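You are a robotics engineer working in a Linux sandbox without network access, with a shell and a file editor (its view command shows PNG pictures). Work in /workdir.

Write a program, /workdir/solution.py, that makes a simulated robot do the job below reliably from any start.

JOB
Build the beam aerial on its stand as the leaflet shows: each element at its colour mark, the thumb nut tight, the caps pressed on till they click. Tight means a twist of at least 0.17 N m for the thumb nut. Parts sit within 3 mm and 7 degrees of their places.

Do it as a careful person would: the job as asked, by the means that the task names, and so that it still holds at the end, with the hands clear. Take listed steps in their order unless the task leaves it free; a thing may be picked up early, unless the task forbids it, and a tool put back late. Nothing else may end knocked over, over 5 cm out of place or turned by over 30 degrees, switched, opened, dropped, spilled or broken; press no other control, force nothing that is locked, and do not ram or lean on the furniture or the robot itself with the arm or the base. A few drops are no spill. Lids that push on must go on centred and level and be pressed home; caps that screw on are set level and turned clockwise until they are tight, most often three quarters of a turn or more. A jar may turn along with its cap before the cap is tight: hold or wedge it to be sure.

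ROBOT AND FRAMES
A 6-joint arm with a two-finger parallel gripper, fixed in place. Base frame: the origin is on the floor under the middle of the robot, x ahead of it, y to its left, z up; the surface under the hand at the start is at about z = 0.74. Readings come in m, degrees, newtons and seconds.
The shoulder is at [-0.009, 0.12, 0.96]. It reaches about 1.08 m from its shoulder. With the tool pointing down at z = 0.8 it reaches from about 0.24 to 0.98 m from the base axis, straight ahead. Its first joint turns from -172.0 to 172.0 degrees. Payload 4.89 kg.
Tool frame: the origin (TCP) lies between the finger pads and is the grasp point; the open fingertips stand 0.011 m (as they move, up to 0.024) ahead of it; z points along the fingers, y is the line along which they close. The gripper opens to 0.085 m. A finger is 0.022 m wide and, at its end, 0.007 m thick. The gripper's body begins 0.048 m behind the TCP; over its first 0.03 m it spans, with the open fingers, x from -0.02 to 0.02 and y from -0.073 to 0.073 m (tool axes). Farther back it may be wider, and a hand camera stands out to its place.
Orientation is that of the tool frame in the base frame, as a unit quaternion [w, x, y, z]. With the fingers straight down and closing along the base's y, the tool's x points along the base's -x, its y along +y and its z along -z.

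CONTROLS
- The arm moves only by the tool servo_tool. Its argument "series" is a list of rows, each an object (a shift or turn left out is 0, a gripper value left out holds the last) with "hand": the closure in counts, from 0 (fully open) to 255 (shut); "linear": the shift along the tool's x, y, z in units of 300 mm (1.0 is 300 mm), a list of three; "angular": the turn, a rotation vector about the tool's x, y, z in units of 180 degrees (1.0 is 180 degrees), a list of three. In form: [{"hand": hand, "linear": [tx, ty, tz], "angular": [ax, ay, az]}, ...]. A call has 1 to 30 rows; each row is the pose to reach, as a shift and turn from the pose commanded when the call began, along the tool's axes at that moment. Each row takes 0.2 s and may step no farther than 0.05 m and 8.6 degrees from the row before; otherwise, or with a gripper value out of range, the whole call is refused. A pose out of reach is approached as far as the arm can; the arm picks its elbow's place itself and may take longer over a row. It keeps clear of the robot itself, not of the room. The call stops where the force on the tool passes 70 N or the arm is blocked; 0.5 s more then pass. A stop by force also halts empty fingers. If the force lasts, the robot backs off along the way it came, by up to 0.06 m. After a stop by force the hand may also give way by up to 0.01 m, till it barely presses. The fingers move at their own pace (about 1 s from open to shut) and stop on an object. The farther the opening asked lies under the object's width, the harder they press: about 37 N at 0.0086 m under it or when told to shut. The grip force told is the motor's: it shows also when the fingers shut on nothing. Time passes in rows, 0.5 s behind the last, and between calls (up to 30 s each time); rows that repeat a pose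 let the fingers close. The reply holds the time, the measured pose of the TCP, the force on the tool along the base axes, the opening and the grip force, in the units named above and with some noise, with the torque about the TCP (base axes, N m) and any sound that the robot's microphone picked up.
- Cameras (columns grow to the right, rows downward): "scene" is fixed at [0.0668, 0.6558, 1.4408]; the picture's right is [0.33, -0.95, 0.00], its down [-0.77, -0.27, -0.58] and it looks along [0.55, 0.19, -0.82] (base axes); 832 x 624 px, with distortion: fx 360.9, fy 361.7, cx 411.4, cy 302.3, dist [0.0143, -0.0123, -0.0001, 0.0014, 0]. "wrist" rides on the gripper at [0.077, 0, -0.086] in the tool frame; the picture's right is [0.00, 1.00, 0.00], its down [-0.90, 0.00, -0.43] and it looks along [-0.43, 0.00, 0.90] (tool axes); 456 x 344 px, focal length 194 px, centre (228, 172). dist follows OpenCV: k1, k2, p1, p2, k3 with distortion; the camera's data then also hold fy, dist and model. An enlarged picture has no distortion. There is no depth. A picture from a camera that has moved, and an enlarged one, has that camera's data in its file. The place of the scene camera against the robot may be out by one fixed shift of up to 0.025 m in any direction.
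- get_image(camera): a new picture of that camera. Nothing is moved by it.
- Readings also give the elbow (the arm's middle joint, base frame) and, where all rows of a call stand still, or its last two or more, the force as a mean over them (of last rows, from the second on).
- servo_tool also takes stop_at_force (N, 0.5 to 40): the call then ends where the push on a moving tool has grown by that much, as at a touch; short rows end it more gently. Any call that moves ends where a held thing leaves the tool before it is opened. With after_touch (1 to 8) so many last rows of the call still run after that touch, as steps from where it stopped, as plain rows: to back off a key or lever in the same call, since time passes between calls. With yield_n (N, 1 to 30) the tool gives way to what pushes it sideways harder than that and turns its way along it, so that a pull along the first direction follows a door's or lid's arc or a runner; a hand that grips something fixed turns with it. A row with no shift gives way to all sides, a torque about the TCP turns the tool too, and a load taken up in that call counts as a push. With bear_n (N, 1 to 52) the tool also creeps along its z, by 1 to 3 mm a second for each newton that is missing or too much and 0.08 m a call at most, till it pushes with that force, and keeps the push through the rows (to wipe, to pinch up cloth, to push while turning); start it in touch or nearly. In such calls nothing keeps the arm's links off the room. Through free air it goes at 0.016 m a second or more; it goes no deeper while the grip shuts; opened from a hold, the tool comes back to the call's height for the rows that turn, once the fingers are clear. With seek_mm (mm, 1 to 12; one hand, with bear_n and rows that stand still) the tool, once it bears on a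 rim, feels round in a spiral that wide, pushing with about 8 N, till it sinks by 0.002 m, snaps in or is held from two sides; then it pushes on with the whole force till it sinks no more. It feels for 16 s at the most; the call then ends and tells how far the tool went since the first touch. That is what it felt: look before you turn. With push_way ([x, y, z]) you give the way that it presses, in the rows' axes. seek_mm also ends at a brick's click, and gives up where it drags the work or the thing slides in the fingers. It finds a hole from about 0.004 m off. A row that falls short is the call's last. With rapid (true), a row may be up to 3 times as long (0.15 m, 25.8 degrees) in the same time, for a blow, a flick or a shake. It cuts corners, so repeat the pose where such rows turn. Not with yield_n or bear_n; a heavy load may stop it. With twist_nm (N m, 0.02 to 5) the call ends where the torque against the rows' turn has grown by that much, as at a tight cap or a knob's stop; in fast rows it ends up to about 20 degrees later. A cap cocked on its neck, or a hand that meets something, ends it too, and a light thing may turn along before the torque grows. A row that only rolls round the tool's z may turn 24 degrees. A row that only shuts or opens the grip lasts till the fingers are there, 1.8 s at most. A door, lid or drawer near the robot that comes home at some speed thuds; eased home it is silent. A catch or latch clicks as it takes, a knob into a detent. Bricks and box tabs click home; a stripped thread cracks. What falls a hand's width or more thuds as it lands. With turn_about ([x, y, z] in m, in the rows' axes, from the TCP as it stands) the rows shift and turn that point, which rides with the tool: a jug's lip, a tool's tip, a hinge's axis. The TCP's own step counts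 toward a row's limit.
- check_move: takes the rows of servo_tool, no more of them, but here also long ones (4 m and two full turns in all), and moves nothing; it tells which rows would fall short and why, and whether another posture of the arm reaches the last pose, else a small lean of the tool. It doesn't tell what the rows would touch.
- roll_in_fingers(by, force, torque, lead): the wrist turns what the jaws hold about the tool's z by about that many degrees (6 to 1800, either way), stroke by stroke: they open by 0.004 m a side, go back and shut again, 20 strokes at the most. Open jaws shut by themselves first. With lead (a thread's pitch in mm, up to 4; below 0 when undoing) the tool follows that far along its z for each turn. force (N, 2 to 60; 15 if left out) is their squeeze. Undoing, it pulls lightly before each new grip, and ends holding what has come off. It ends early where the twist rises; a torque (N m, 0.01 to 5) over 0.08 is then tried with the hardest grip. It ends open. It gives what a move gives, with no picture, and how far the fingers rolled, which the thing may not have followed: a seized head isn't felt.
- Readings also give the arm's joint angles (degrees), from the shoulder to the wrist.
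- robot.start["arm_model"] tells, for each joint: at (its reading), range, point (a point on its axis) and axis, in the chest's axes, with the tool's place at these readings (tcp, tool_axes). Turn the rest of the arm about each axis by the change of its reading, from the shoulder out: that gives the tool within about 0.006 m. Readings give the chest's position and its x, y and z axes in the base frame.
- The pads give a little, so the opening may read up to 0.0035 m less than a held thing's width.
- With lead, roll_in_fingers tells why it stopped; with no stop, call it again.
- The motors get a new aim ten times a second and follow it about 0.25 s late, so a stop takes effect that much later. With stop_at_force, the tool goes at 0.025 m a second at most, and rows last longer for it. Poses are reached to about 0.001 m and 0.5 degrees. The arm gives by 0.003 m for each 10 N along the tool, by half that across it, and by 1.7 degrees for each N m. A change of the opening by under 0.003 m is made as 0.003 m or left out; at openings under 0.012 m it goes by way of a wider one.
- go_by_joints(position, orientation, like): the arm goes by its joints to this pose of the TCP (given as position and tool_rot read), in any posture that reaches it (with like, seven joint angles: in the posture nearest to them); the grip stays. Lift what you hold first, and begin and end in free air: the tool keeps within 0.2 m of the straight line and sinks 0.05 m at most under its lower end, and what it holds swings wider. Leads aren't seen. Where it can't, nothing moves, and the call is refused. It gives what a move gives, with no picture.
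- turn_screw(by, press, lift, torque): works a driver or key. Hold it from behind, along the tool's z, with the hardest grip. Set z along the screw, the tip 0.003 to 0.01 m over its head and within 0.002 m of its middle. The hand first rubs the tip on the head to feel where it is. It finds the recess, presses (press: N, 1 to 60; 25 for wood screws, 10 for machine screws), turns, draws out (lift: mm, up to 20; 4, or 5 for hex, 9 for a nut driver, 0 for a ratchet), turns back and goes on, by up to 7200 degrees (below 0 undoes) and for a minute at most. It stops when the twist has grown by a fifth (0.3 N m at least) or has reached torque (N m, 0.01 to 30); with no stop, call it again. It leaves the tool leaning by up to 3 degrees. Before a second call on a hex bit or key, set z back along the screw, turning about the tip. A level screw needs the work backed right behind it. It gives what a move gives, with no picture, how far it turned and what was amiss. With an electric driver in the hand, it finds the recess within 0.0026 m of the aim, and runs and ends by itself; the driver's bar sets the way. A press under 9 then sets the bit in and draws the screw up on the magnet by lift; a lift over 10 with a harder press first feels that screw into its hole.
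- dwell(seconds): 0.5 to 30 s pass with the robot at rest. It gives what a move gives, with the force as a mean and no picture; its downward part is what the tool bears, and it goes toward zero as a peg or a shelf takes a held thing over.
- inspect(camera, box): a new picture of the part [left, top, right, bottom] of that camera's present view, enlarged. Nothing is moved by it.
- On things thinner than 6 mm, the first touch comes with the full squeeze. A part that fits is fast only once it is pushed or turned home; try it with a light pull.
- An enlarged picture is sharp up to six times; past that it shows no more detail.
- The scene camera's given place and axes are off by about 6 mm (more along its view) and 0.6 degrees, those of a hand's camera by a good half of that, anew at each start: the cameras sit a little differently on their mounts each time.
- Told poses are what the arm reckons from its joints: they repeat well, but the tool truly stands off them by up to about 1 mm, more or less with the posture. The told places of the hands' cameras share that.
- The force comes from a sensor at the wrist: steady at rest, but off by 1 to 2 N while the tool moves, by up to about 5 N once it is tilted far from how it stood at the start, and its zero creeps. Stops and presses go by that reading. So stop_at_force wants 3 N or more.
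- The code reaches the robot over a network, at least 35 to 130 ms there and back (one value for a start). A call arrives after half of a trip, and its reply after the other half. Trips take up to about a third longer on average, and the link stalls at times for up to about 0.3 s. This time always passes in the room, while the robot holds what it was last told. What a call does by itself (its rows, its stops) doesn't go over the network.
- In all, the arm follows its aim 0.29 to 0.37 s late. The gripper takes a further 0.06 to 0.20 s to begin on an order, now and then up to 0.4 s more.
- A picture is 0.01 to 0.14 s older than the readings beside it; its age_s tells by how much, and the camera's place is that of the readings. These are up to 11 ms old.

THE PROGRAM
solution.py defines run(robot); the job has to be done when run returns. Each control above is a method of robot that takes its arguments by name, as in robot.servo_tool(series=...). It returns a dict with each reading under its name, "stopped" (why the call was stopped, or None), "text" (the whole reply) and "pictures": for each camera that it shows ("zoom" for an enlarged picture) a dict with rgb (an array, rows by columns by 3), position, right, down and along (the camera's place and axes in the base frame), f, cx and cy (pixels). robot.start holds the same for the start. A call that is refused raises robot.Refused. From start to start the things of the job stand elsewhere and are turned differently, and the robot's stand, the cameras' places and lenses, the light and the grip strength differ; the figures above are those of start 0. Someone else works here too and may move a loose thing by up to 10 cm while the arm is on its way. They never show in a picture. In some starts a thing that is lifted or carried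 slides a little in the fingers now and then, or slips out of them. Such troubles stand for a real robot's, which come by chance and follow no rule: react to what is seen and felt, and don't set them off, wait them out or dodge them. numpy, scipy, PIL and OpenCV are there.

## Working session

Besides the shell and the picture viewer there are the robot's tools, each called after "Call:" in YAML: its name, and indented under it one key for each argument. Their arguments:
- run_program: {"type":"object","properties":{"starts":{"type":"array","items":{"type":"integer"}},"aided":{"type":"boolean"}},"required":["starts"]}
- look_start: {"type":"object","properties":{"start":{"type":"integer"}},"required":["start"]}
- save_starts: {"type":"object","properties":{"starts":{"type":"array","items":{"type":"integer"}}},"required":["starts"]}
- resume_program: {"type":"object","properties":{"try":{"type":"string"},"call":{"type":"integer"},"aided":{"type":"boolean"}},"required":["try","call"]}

Start 0 reads:
time_s: 0.0
position: [0.4887, 0.3997, 1.1154]
tool_rot: [0.0, 0.0, 1.0, 0.0]
ft_force: [0.0, 0.0, 0.0]
ft_torque: [0.0, 0.0, 0.0]
opening: 0.0853
grip_force: 0.0
joint angles: [29.8, 10.8, 0.0, 82.1, 92.9, 90.0, 29.8]
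elbow: [0.1259, 0.0461, 1.377]
chest position: [0.0, 0.0001, 0.96]
chest axes: [[1.0, 0.0, 0.0], [0.0, 1.0, 0.0], [0.0, 0.0, 1.0]]
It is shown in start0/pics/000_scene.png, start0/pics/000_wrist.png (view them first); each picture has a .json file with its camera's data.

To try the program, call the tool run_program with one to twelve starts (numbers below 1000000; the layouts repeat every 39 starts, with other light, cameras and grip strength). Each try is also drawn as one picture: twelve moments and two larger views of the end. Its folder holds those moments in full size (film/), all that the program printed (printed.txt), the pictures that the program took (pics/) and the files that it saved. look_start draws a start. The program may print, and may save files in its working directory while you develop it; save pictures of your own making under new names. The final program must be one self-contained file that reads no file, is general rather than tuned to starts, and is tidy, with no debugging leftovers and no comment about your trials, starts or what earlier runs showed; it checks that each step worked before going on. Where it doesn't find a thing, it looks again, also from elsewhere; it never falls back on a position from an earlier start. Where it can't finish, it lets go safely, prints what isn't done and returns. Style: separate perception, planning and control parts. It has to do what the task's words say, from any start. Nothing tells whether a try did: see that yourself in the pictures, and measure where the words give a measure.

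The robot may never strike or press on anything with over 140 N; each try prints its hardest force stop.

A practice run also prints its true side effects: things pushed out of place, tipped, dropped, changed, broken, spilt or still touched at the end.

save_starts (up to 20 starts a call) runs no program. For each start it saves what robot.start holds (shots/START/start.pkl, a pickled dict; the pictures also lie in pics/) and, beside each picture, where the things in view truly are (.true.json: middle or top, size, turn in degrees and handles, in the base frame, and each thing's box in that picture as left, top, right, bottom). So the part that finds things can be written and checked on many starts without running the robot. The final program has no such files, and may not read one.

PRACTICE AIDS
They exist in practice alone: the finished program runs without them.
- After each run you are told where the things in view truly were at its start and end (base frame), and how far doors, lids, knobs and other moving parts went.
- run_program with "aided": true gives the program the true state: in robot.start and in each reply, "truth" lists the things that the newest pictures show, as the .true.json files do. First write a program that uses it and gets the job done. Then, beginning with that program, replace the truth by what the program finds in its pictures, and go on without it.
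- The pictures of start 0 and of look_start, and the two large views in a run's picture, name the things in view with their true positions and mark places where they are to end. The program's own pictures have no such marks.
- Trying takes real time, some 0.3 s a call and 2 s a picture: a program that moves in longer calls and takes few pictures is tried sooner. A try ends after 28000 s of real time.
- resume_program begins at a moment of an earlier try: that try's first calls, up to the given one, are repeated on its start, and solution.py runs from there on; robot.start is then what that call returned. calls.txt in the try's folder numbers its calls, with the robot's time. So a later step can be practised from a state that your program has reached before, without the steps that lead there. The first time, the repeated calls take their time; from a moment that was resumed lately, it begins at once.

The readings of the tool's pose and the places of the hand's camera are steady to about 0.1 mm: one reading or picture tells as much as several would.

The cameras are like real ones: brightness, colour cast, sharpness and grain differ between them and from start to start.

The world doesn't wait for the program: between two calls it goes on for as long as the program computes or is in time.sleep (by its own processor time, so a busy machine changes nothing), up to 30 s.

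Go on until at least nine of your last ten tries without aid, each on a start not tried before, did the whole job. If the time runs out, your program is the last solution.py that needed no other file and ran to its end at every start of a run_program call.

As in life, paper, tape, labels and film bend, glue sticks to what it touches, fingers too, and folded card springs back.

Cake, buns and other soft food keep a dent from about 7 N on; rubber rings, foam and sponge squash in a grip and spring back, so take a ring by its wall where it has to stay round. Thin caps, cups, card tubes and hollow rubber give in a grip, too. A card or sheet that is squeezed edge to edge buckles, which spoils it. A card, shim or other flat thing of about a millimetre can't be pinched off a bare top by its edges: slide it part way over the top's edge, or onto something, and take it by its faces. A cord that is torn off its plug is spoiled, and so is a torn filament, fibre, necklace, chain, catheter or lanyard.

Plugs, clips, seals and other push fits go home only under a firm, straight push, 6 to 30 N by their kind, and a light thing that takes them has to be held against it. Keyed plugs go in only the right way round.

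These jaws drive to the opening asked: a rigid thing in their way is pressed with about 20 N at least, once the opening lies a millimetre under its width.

```bash
cd /workdir; ls -laR . | head -50; cat start0/pics/*.json; nproc; free -g; python3 -V
```

```text
.:
total 16
drwxr-xr-x  4 agent agent 4096 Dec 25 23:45 .
drwxr-xr-x 22 root  root  4096 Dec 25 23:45 ..
drwxr-xr-x  2 agent agent 4096 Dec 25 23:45 pics
drwxr-xr-x  3 agent agent 4096 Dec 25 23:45 start0

./pics:
total 8
drwxr-xr-x 2 agent agent 4096 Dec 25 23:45 .
drwxr-xr-x 4 agent agent 4096 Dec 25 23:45 ..

./start0:
total 12
drwxr-xr-x 3 agent agent 4096 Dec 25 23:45 .
drwxr-xr-x 4 agent agent 4096 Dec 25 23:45 ..
drwxr-xr-x 2 agent agent 4096 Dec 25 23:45 pics

./start0/pics:
total 940
drwxr-xr-x 2 agent agent   4096 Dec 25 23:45 .
drwxr-xr-x 3 agent agent   4096 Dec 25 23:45 ..
-rw-r--r-- 1 agent agent    275 Jan  1  1970 000_scene.json
-rw-r--r-- 1 agent agent 667470 Jan  1  1970 000_scene.png
-rw-r--r-- 1 agent agent    193 Jan  1  1970 000_wrist.json
-rw-r--r-- 1 agent agent 275031 Jan  1  1970 000_wrist.png
{"position": [0.0668, 0.6558, 1.4408], "right": [0.3254, -0.9456, 0.0], "down": [-0.7719, -0.2656, -0.5777], "along": [0.5462, 0.188, -0.8163], "f": 360.9, "cx": 411.4, "cy": 302.3, "fy": 361.7, "dist": [0.0143, -0.0123, -0.0001, 0.0014, 0], "model": "radial", "age_s": 0.11}{"position": [0.4106, 0.4008, 1.2008], "right": [-0.0002, 1.0, -0.0001], "down": [0.9034, 0.0002, 0.4287], "along": [0.4287, 0.0, -0.9034], "f": 193.9, "cx": 228.0, "cy": 172.0, "age_s": 0.052}2
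               total        used        free      shared  buff/cache   available
Mem:               3           0           3           0           0           3
Swap:              0           0           0
Python 3.13.15
```

View /workdir/start0/pics/000_scene.png

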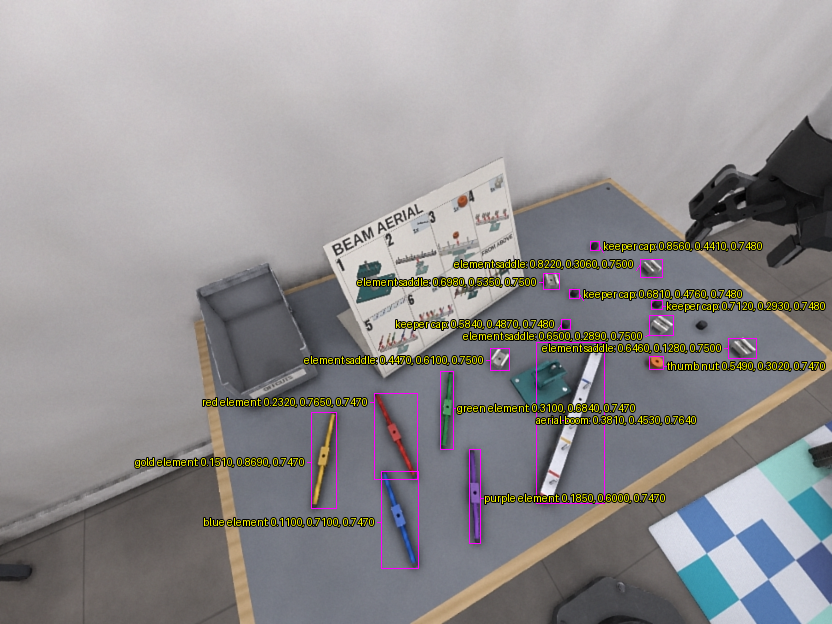

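View /workdir/start0/pics/000_wrist.png

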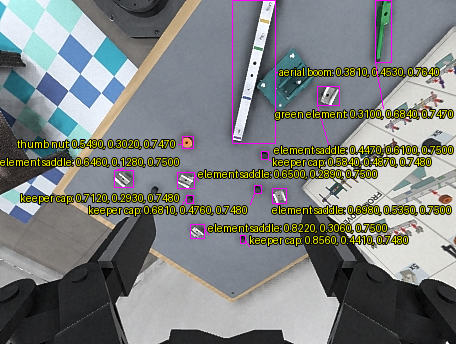

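Call:
save_starts:
  starts: [0,1,2,3,4,5,6,7,8,9,10,11,12,13,14,15,16,17,18,19]

```text
shots/0: start.pkl, pics/000_scene.true.json, pics/000_wrist.true.json
shots/1: start.pkl, pics/000_scene.true.json, pics/000_wrist.true.json
shots/2: start.pkl, pics/000_scene.true.json, pics/000_wrist.true.json
shots/3: start.pkl, pics/000_scene.true.json, pics/000_wrist.true.json
shots/4: start.pkl, pics/000_scene.true.json, pics/000_wrist.true.json
shots/5: start.pkl, pics/000_scene.true.json, pics/000_wrist.true.json
shots/6: start.pkl, pics/000_scene.true.json, pics/000_wrist.true.json
shots/7: start.pkl, pics/000_scene.true.json, pics/000_wrist.true.json
shots/8: start.pkl, pics/000_scene.true.json, pics/000_wrist.true.json
shots/9: start.pkl, pics/000_scene.true.json, pics/000_wrist.true.json
shots/10: start.pkl, pics/000_scene.true.json, pics/000_wrist.true.json
shots/11: start.pkl, pics/000_scene.true.json, pics/000_wrist.true.json
shots/12: start.pkl, pics/000_scene.true.json, pics/000_wrist.true.json
shots/13: start.pkl, pics/000_scene.true.json, pics/000_wrist.true.json
shots/14: start.pkl, pics/000_scene.true.json, pics/000_wrist.true.json
shots/15: start.pkl, pics/000_scene.true.json, pics/000_wrist.true.json
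shots/16: start.pkl, pics/000_scene.true.json, pics/000_wrist.true.json
shots/17: start.pkl, pics/000_scene.true.json, pics/000_wrist.true.json
shots/18: start.pkl, pics/000_scene.true.json, pics/000_wrist.true.json
shots/19: start.pkl, pics/000_scene.true.json, pics/000_wrist.true.json
```

```bash
cd /workdir; ls -R shots | head -30; cat shots/0/pics/*scene*.true.json; python3 -c "
import pickle
d=pickle.load(open('shots/0/start.pkl','rb'))
for k,v in d.items():
    if k!='pictures': print(k,':',v)
print({k:{a:(b if a!='rgb' else b.shape) for a,b in v.items()} for k,v in d['pictures'].items()})
"
```

```text
shots:
0
1
10
11
12
13
14
15
16
17
18
19
2
3
4
5
6
7
8
9

shots/0:
pics
start.pkl

shots/0/pics:
000_scene.json
000_scene.png
000_scene.true.json
{"time_s": 0.0, "things": [{"name": "aerial boom", "centre": [0.381, 0.453, 0.764], "size": [0.338, 0.02, 0.048], "yaw": -12.0, "tilt": 0, "foot_top_z": [0.74, 0.788], "box": [536, 342, 604, 503]}, {"name": "element saddle", "centre": [0.447, 0.61, 0.75], "size": [0.026, 0.031, 0.02], "yaw": -107.0, "tilt": 0, "foot_top_z": [0.74, 0.76], "box": [490, 348, 509, 370]}, {"name": "red element", "centre": [0.232, 0.765, 0.747], "size": [0.014, 0.172, 0.014], "yaw": -44.0, "tilt": 0, "foot_top_z": [0.74, 0.754], "box": [374, 393, 417, 479]}, {"name": "element saddle", "centre": [0.822, 0.306, 0.75], "size": [0.026, 0.031, 0.02], "yaw": 130.0, "tilt": 0, "foot_top_z": [0.74, 0.76], "box": [640, 259, 662, 277]}, {"name": "gold element", "centre": [0.151, 0.869, 0.747], "size": [0.014, 0.163, 0.014], "yaw": 105.0, "tilt": 0, "foot_top_z": [0.74, 0.754], "box": [311, 412, 336, 508]}, {"name": "element saddle", "centre": [0.65, 0.289, 0.75], "size": [0.026, 0.031, 0.02], "yaw": -33.0, "tilt": 0, "foot_top_z": [0.74, 0.76], "box": [649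, 315, 673, 335]}, {"name": "green element", "centre": [0.31, 0.684, 0.747], "size": [0.014, 0.153, 0.014], "yaw": -79.0, "tilt": 0, "foot_top_z": [0.74, 0.754], "box": [440, 371, 453, 449]}, {"name": "element saddle", "centre": [0.646, 0.128, 0.75], "size": [0.026, 0.031, 0.02], "yaw": -49.0, "tilt": 0, "foot_top_z": [0.74, 0.76], "box": [728, 338, 756, 358]}, {"name": "blue element", "centre": [0.11, 0.71, 0.747], "size": [0.014, 0.147, 0.014], "yaw": -48.0, "tilt": 0, "foot_top_z": [0.74, 0.754], "box": [381, 471, 418, 568]}, {"name": "element saddle", "centre": [0.698, 0.535, 0.75], "size": [0.026, 0.031, 0.02], "yaw": -68.0, "tilt": 0, "foot_top_z": [0.74, 0.76], "box": [543, 273, 559, 289]}, {"name": "purple element", "centre": [0.185, 0.6, 0.747], "size": [0.014, 0.141, 0.014], "yaw": -73.0, "tilt": 0, "foot_top_z": [0.74, 0.754], "box": [469, 449, 480, 543]}, {"name": "thumb nut", "centre": [0.549, 0.302, 0.747], "size": [0.023, 0.023, 0.015], "yaw": 133.0, "tilt": 0, "foot_top_z": [0.74, 0.755], "box": [649, 356, 663, 369]}, {"name": "keeper cap", "centre": [0.584, 0.487, 0.748], "size": [0.017, 0.017, 0.017], "yaw": -60.0, "tilt": 0, "foot_top_z": [0.74, 0.757], "box": [561, 319, 570, 329]}, {"name": "keeper cap", "centre": [0.681, 0.476, 0.748], "size": [0.017, 0.017, 0.017], "yaw": -75.0, "tilt": 0, "foot_top_z": [0.74, 0.757], "box": [569, 289, 579, 298]}, {"name": "keeper cap", "centre": [0.712, 0.293, 0.748], "size": [0.017, 0.017, 0.017], "yaw": 145.0, "tilt": 0, "foot_top_z": [0.74, 0.757], "box": [651, 300, 662, 309]}, {"name": "keeper cap", "centre": [0.856, 0.441, 0.748], "size": [0.017, 0.017, 0.017], "yaw": 91.0, "tilt": 0, "foot_top_z": [0.74, 0.757], "box": [590, 241, 599, 250]}]}stopped : None
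text : time_s: 0.0
position: [0.4887, 0.3997, 1.1154]
tool_rot: [0.0, 0.0, 1.0, 0.0]
ft_force: [0.0, 0.0, 0.0]
ft_torque: [0.0, 0.0, 0.0]
opening: 0.0853
grip_force: 0.0
joint angles: [29.8, 10.8, 0.0, 82.1, 92.9, 90.0, 29.8]
elbow: [0.1259, 0.0461, 1.377]
chest position: [0.0, 0.0001, 0.96]
chest axes: [[1.0, 0.0, 0.0], [0.0, 1.0, 0.0], [0.0, 0.0, 1.0]]
time_s : 0.0
position : [0.4887, 0.3997, 1.1154]
tool_rot : [0.0, 0.0, 1.0, 0.0]
ft_force : [0.0, 0.0, 0.0]
ft_torque : [0.0, 0.0, 0.0]
opening : 0.0853
grip_force : 0.0
joint angles : [29.8, 10.8, 0.0, 82.1, 92.9, 90.0, 29.8]
elbow : [0.1259, 0.0461, 1.377]
chest position : [0.0, 0.0001, 0.96]
chest axes : [[1.0, 0.0, 0.0], [0.0, 1.0, 0.0], [0.0, 0.0, 1.0]]
arm_model : {'at': [29.78, 10.8, 0.0, 82.13, 92.87, 90.01, 29.8], 'range': [[-170.0, 170.0], [-95.0, 112.0], [0.0, 0.0], [2.0, 164.0], [-66.0, 273.0], [-170.0, 170.0], [-175.0, 175.0]], 'point': [[0.06, 0.0, 0.0], [-0.0085, 0.1198, 0.0], [-0.0085, 0.1198, 0.0], [0.1256, 0.0456, 0.4175], [0.4654, 0.2401, 0.3974], [0.4023, 0.3503, 0.3974], [0.489, 0.3999, 0.2973]], 'axis': [[0.0, 0.0, 1.0], [-0.4967, 0.8679, 0.0], [0.0, 0.0, 0.0], [-0.4967, 0.8679, 0.0], [0.4967, -0.8679, 0.0], [-0.8679, -0.4967, 0.001], [-0.0008, -0.0006, -1.0]], 'slides': [False, False, False, False, False, False, False], 'tcp': [0.4889, 0.3998, 0.1553], 'tool_axes': [[-1.0, 0.0004, 0.0008], [0.0004, 1.0, -0.0006], [-0.0008, -0.0006, -1.0]]}
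{'scene': {'position': array([0.0668, 0.6558, 1.4408]), 'right': array([ 0.3254, -0.9456,  0.    ]), 'down': array([-0.7719, -0.2656, -0.5777]), 'along': array([ 0.5462,  0.188 , -0.8163]), 'f': 360.9, 'cx': 411.4, 'cy': 302.3, 'fy': 361.7, 'dist': array([ 0.0143, -0.0123, -0.0001,  0.0014,  0.    ]), 'model': 'radial', 'age_s': 0.11, 'rgb': (624, 832, 3)}, 'wrist': {'position': array([0.4106, 0.4008, 1.2008]), 'right': array([-2.e-04,  1.e+00, -1.e-04]), 'down': array([9.034e-01, 2.000e-04, 4.287e-01]), 'along': array([ 0.4287,  0.    , -0.9034]), 'f': 193.9, 'cx': 228.0, 'cy': 172.0, 'age_s': 0.052, 'rgb': (344, 456, 3)}}
```

Call:
save_starts:
  starts: [20,21,22,23,24,25,26,27,28,29,30,31,32,33,34,35,36,37,38,39]

```text
shots/20: start.pkl, pics/000_scene.true.json, pics/000_wrist.true.json
shots/21: start.pkl, pics/000_scene.true.json, pics/000_wrist.true.json
shots/22: start.pkl, pics/000_scene.true.json, pics/000_wrist.true.json
shots/23: start.pkl, pics/000_scene.true.json, pics/000_wrist.true.json
shots/24: start.pkl, pics/000_scene.true.json, pics/000_wrist.true.json
shots/25: start.pkl, pics/000_scene.true.json, pics/000_wrist.true.json
shots/26: start.pkl, pics/000_scene.true.json, pics/000_wrist.true.json
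shots/27: start.pkl, pics/000_scene.true.json, pics/000_wrist.true.json
shots/28: start.pkl, pics/000_scene.true.json, pics/000_wrist.true.json
shots/29: start.pkl, pics/000_scene.true.json, pics/000_wrist.true.json
shots/30: start.pkl, pics/000_scene.true.json, pics/000_wrist.true.json
shots/31: start.pkl, pics/000_scene.true.json, pics/000_wrist.true.json
shots/32: start.pkl, pics/000_scene.true.json, pics/000_wrist.true.json
shots/33: start.pkl, pics/000_scene.true.json, pics/000_wrist.true.json
shots/34: start.pkl, pics/000_scene.true.json, pics/000_wrist.true.json
shots/35: start.pkl, pics/000_scene.true.json, pics/000_wrist.true.json
shots/36: start.pkl, pics/000_scene.true.json, pics/000_wrist.true.json
shots/37: start.pkl, pics/000_scene.true.json, pics/000_wrist.true.json
shots/38: start.pkl, pics/000_scene.true.json, pics/000_wrist.true.json
shots/39: start.pkl, pics/000_scene.true.json, pics/000_wrist.true.json
```

```bash
cd /workdir; cat > solution.py <<'EOF'
import numpy as np
def run(robot):
    for box in ([320,150,530,385],[325,200,430,310],[410,150,520,260],[345,280,450,385],[430,230,530,330],[490,330,620,430],[520,330,620,510],[300,360,500,580],[530,230,770,380]):
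        r=robot.inspect(camera="scene",box=box)
        print(r['text'])
        print({k:{a:(b if a!='rgb' else b.shape) for a,b in v.items()} for k,v in r['pictures'].items()})
    r=robot.inspect(camera="wrist",box=[220,20,350,150])
    print({k:{a:(b if a!='rgb' else b.shape) for a,b in v.items()} for k,v in r['pictures'].items()})
    r=robot.inspect(camera="wrist",box=[300,60,456,280])
    print(dir(robot))
EOF
```

```text
(no output)
```

Call:
run_program:
  starts: [0]
  aided: true

```text
start 0: the program ran to its end; ended at 1 s after 11 calls; force stops 0; side effects: none; picture: runs/003_start0/film.png
truly, at the start (base frame, m): aerial boom middle [0.381, 0.453, 0.764], turned -12.0 degrees; element saddle middle [0.447, 0.61, 0.75], turned -107.0 degrees; red element middle [0.232, 0.765, 0.747], turned -44.0 degrees; element saddle middle [0.822, 0.306, 0.75], turned 130.0 degrees; gold element middle [0.151, 0.869, 0.747], turned 105.0 degrees; element saddle middle [0.65, 0.289, 0.75], turned -33.0 degrees; green element middle [0.31, 0.684, 0.747], turned -79.0 degrees; element saddle middle [0.646, 0.128, 0.75], turned -49.0 degrees; blue element middle [0.11, 0.71, 0.747], turned -48.0 degrees; element saddle middle [0.698, 0.535, 0.75], turned -68.0 degrees; purple element middle [0.185, 0.6, 0.747], turned -73.0 degrees; thumb nut middle [0.549, 0.302, 0.747], turned 133.0 degrees; keeper cap middle [0.584, 0.487, 0.748], turned -60.0 degrees; keeper cap middle [0.681, 0.476, 0.748], turned -75.0 degrees; keeper cap middle [0.712, 0.293, 0.748], turned 145.0 degrees; keeper cap middle [0.856, 0.441, 0.748], turned 91.0 degrees
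truly, at the end (base frame, m): aerial boom middle [0.381, 0.453, 0.764], turned -12.0 degrees; element saddle middle [0.447, 0.61, 0.75], turned -107.0 degrees; red element middle [0.232, 0.765, 0.747], turned -44.0 degrees; element saddle middle [0.822, 0.306, 0.75], turned 130.0 degrees; gold element middle [0.151, 0.869, 0.747], turned 105.0 degrees; element saddle middle [0.65, 0.289, 0.75], turned -33.0 degrees; green element middle [0.31, 0.684, 0.747], turned -79.0 degrees; element saddle middle [0.646, 0.128, 0.75], turned -49.0 degrees; blue element middle [0.11, 0.71, 0.747], turned -48.0 degrees; element saddle middle [0.698, 0.535, 0.75], turned -68.0 degrees; purple element middle [0.185, 0.6, 0.747], turned -73.0 degrees; thumb nut middle [0.549, 0.302, 0.747], turned 133.0 degrees; keeper cap middle [0.584, 0.487, 0.748], turned -60.0 degrees; keeper cap middle [0.681, 0.476, 0.748], turned -75.0 degrees; keeper cap middle [0.712, 0.293, 0.748], turned 145.0 degrees; keeper cap middle [0.856, 0.441, 0.748], turned 91.0 degrees
rray([ 0.3254, -0.9456,  0.    ]), 'down': array([-0.7719, -0.2656, -0.5777]), 'along': array([ 0.5462,  0.188 , -0.8163]), 'f': 2159.8, 'cx': 499.4, 'cy': 133.3, 'age_s': 0.106, 'rgb': (627, 832, 3)}}
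6.29 times; it has an f, cx and cy of its own
{'zoom': {'position': array([0.0668, 0.6558, 1.4408]), 'right': array([ 0.3254, -0.9456,  0.    ]), 'down': array([-0.7719, -0.2656, -0.5777]), 'along': array([ 0.5462,  0.188 , -0.8163]), 'f': 2270.5, 'cx': -14.3, 'cy': 453.2, 'age_s': 0.072, 'rgb': (627, 832, 3)}}
6.30 times; it has an f, cx and cy of its own
{'zoom': {'position': array([0.0668, 0.6558, 1.4408]), 'right': array([ 0.3254, -0.9456,  0.    ]), 'down': array([-0.7719, -0.2656, -0.5777]), 'along': array([ 0.5462,  0.188 , -0.8163]), 'f': 2272.4, 'cx': -483.6, 'cy': -173.1, 'age_s': 0.085, 'rgb': (627, 832, 3)}}
3.51 times; it has an f, cx and cy of its own
{'zoom': {'position': array([0.0668, 0.6558, 1.4408]), 'right': array([ 0.3254, -0.9456,  0.    ]), 'down': array([-0.7719, -0.2656, -0.5777]), 'along': array([ 0.5462,  0.188 , -0.8163]), 'f': 1265.3, 'cx': -136.9, 'cy': -96.4, 'age_s': 0.108, 'rgb': (627, 832, 3)}}
2.87 times; it has an f, cx and cy of its own
{'zoom': {'position': array([0.0668, 0.6558, 1.4408]), 'right': array([ 0.3254, -0.9456,  0.    ]), 'down': array([-0.7719, -0.2656, -0.5777]), 'along': array([ 0.5462,  0.188 , -0.8163]), 'f': 1034.6, 'cx': 448.9, 'cy': -165.0, 'age_s': 0.064, 'rgb': (627, 832, 3)}}
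3.49 times; it has an f, cx and cy of its own
{'zoom': {'position': array([0.0668, 0.6558, 1.4408]), 'right': array([ 0.3254, -0.9456,  0.    ]), 'down': array([-0.7719, -0.2656, -0.5777]), 'along': array([ 0.5462,  0.188 , -0.8163]), 'f': 1260.2, 'cx': -413.0, 'cy': 304.1, 'age_s': 0.097, 'rgb': (627, 832, 3)}}
{'zoom': {'position': array([0.4106, 0.4008, 1.2007]), 'right': array([-3.e-04,  1.e+00, -1.e-04]), 'down': array([9.035e-01, 3.000e-04, 4.286e-01]), 'along': array([ 0.4286,  0.    , -0.9035]), 'f': 513.0, 'cx': 77.2, 'cy': 402.2, 'age_s': 0.051, 'rgb': (344, 456, 3)}}
['Refused', '__class__', '__delattr__', '__dict__', '__dir__', '__doc__', '__eq__', '__firstlineno__', '__format__', '__ge__', '__getattr__', '__getattribute__', '__getstate__', '__gt__', '__hash__', '__init__', '__init_subclass__', '__le__', '__lt__', '__module__', '__ne__', '__new__', '__reduce__', '__reduce_ex__', '__repr__', '__setattr__', '__sizeof__', '__static_attributes__', '__str__', '__subclasshook__', '__weakref__', '_answer', '_n', 'start']
```

```bash
cd /workdir; ls -R runs/003_start0; cat runs/003_start0/calls.txt
```

```text
runs/003_start0:
calls.txt
film
film.png
pics
printed.txt
solution.py

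runs/003_start0/film:
00_0s.png
01_0s.png
02_0s.png
03_0s.png
04_0s.png
05_0s.png
06_1s.png
07_1s.png
08_1s.png
09_1s.png
10_1s.png
11_1s.png

runs/003_start0/pics:
000_scene.json
000_scene.png
000_wrist.json
000_wrist.png
001_zoom.json
001_zoom.png
002_zoom.json
002_zoom.png
003_zoom.json
003_zoom.png
004_zoom.json
004_zoom.png
005_zoom.json
005_zoom.png
006_zoom.json
006_zoom.png
007_zoom.json
007_zoom.png
008_zoom.json
008_zoom.png
009_zoom.json
009_zoom.png
010_zoom.json
010_zoom.png
011_zoom.json
011_zoom.png
1 0.1 s inspect
2 0.1 s inspect
3 0.2 s inspect
4 0.3 s inspect
5 0.4 s inspect
6 0.5 s inspect
7 0.6 s inspect
8 0.7 s inspect
9 0.8 s inspect
10 0.9 s inspect
11 1.0 s inspect
```

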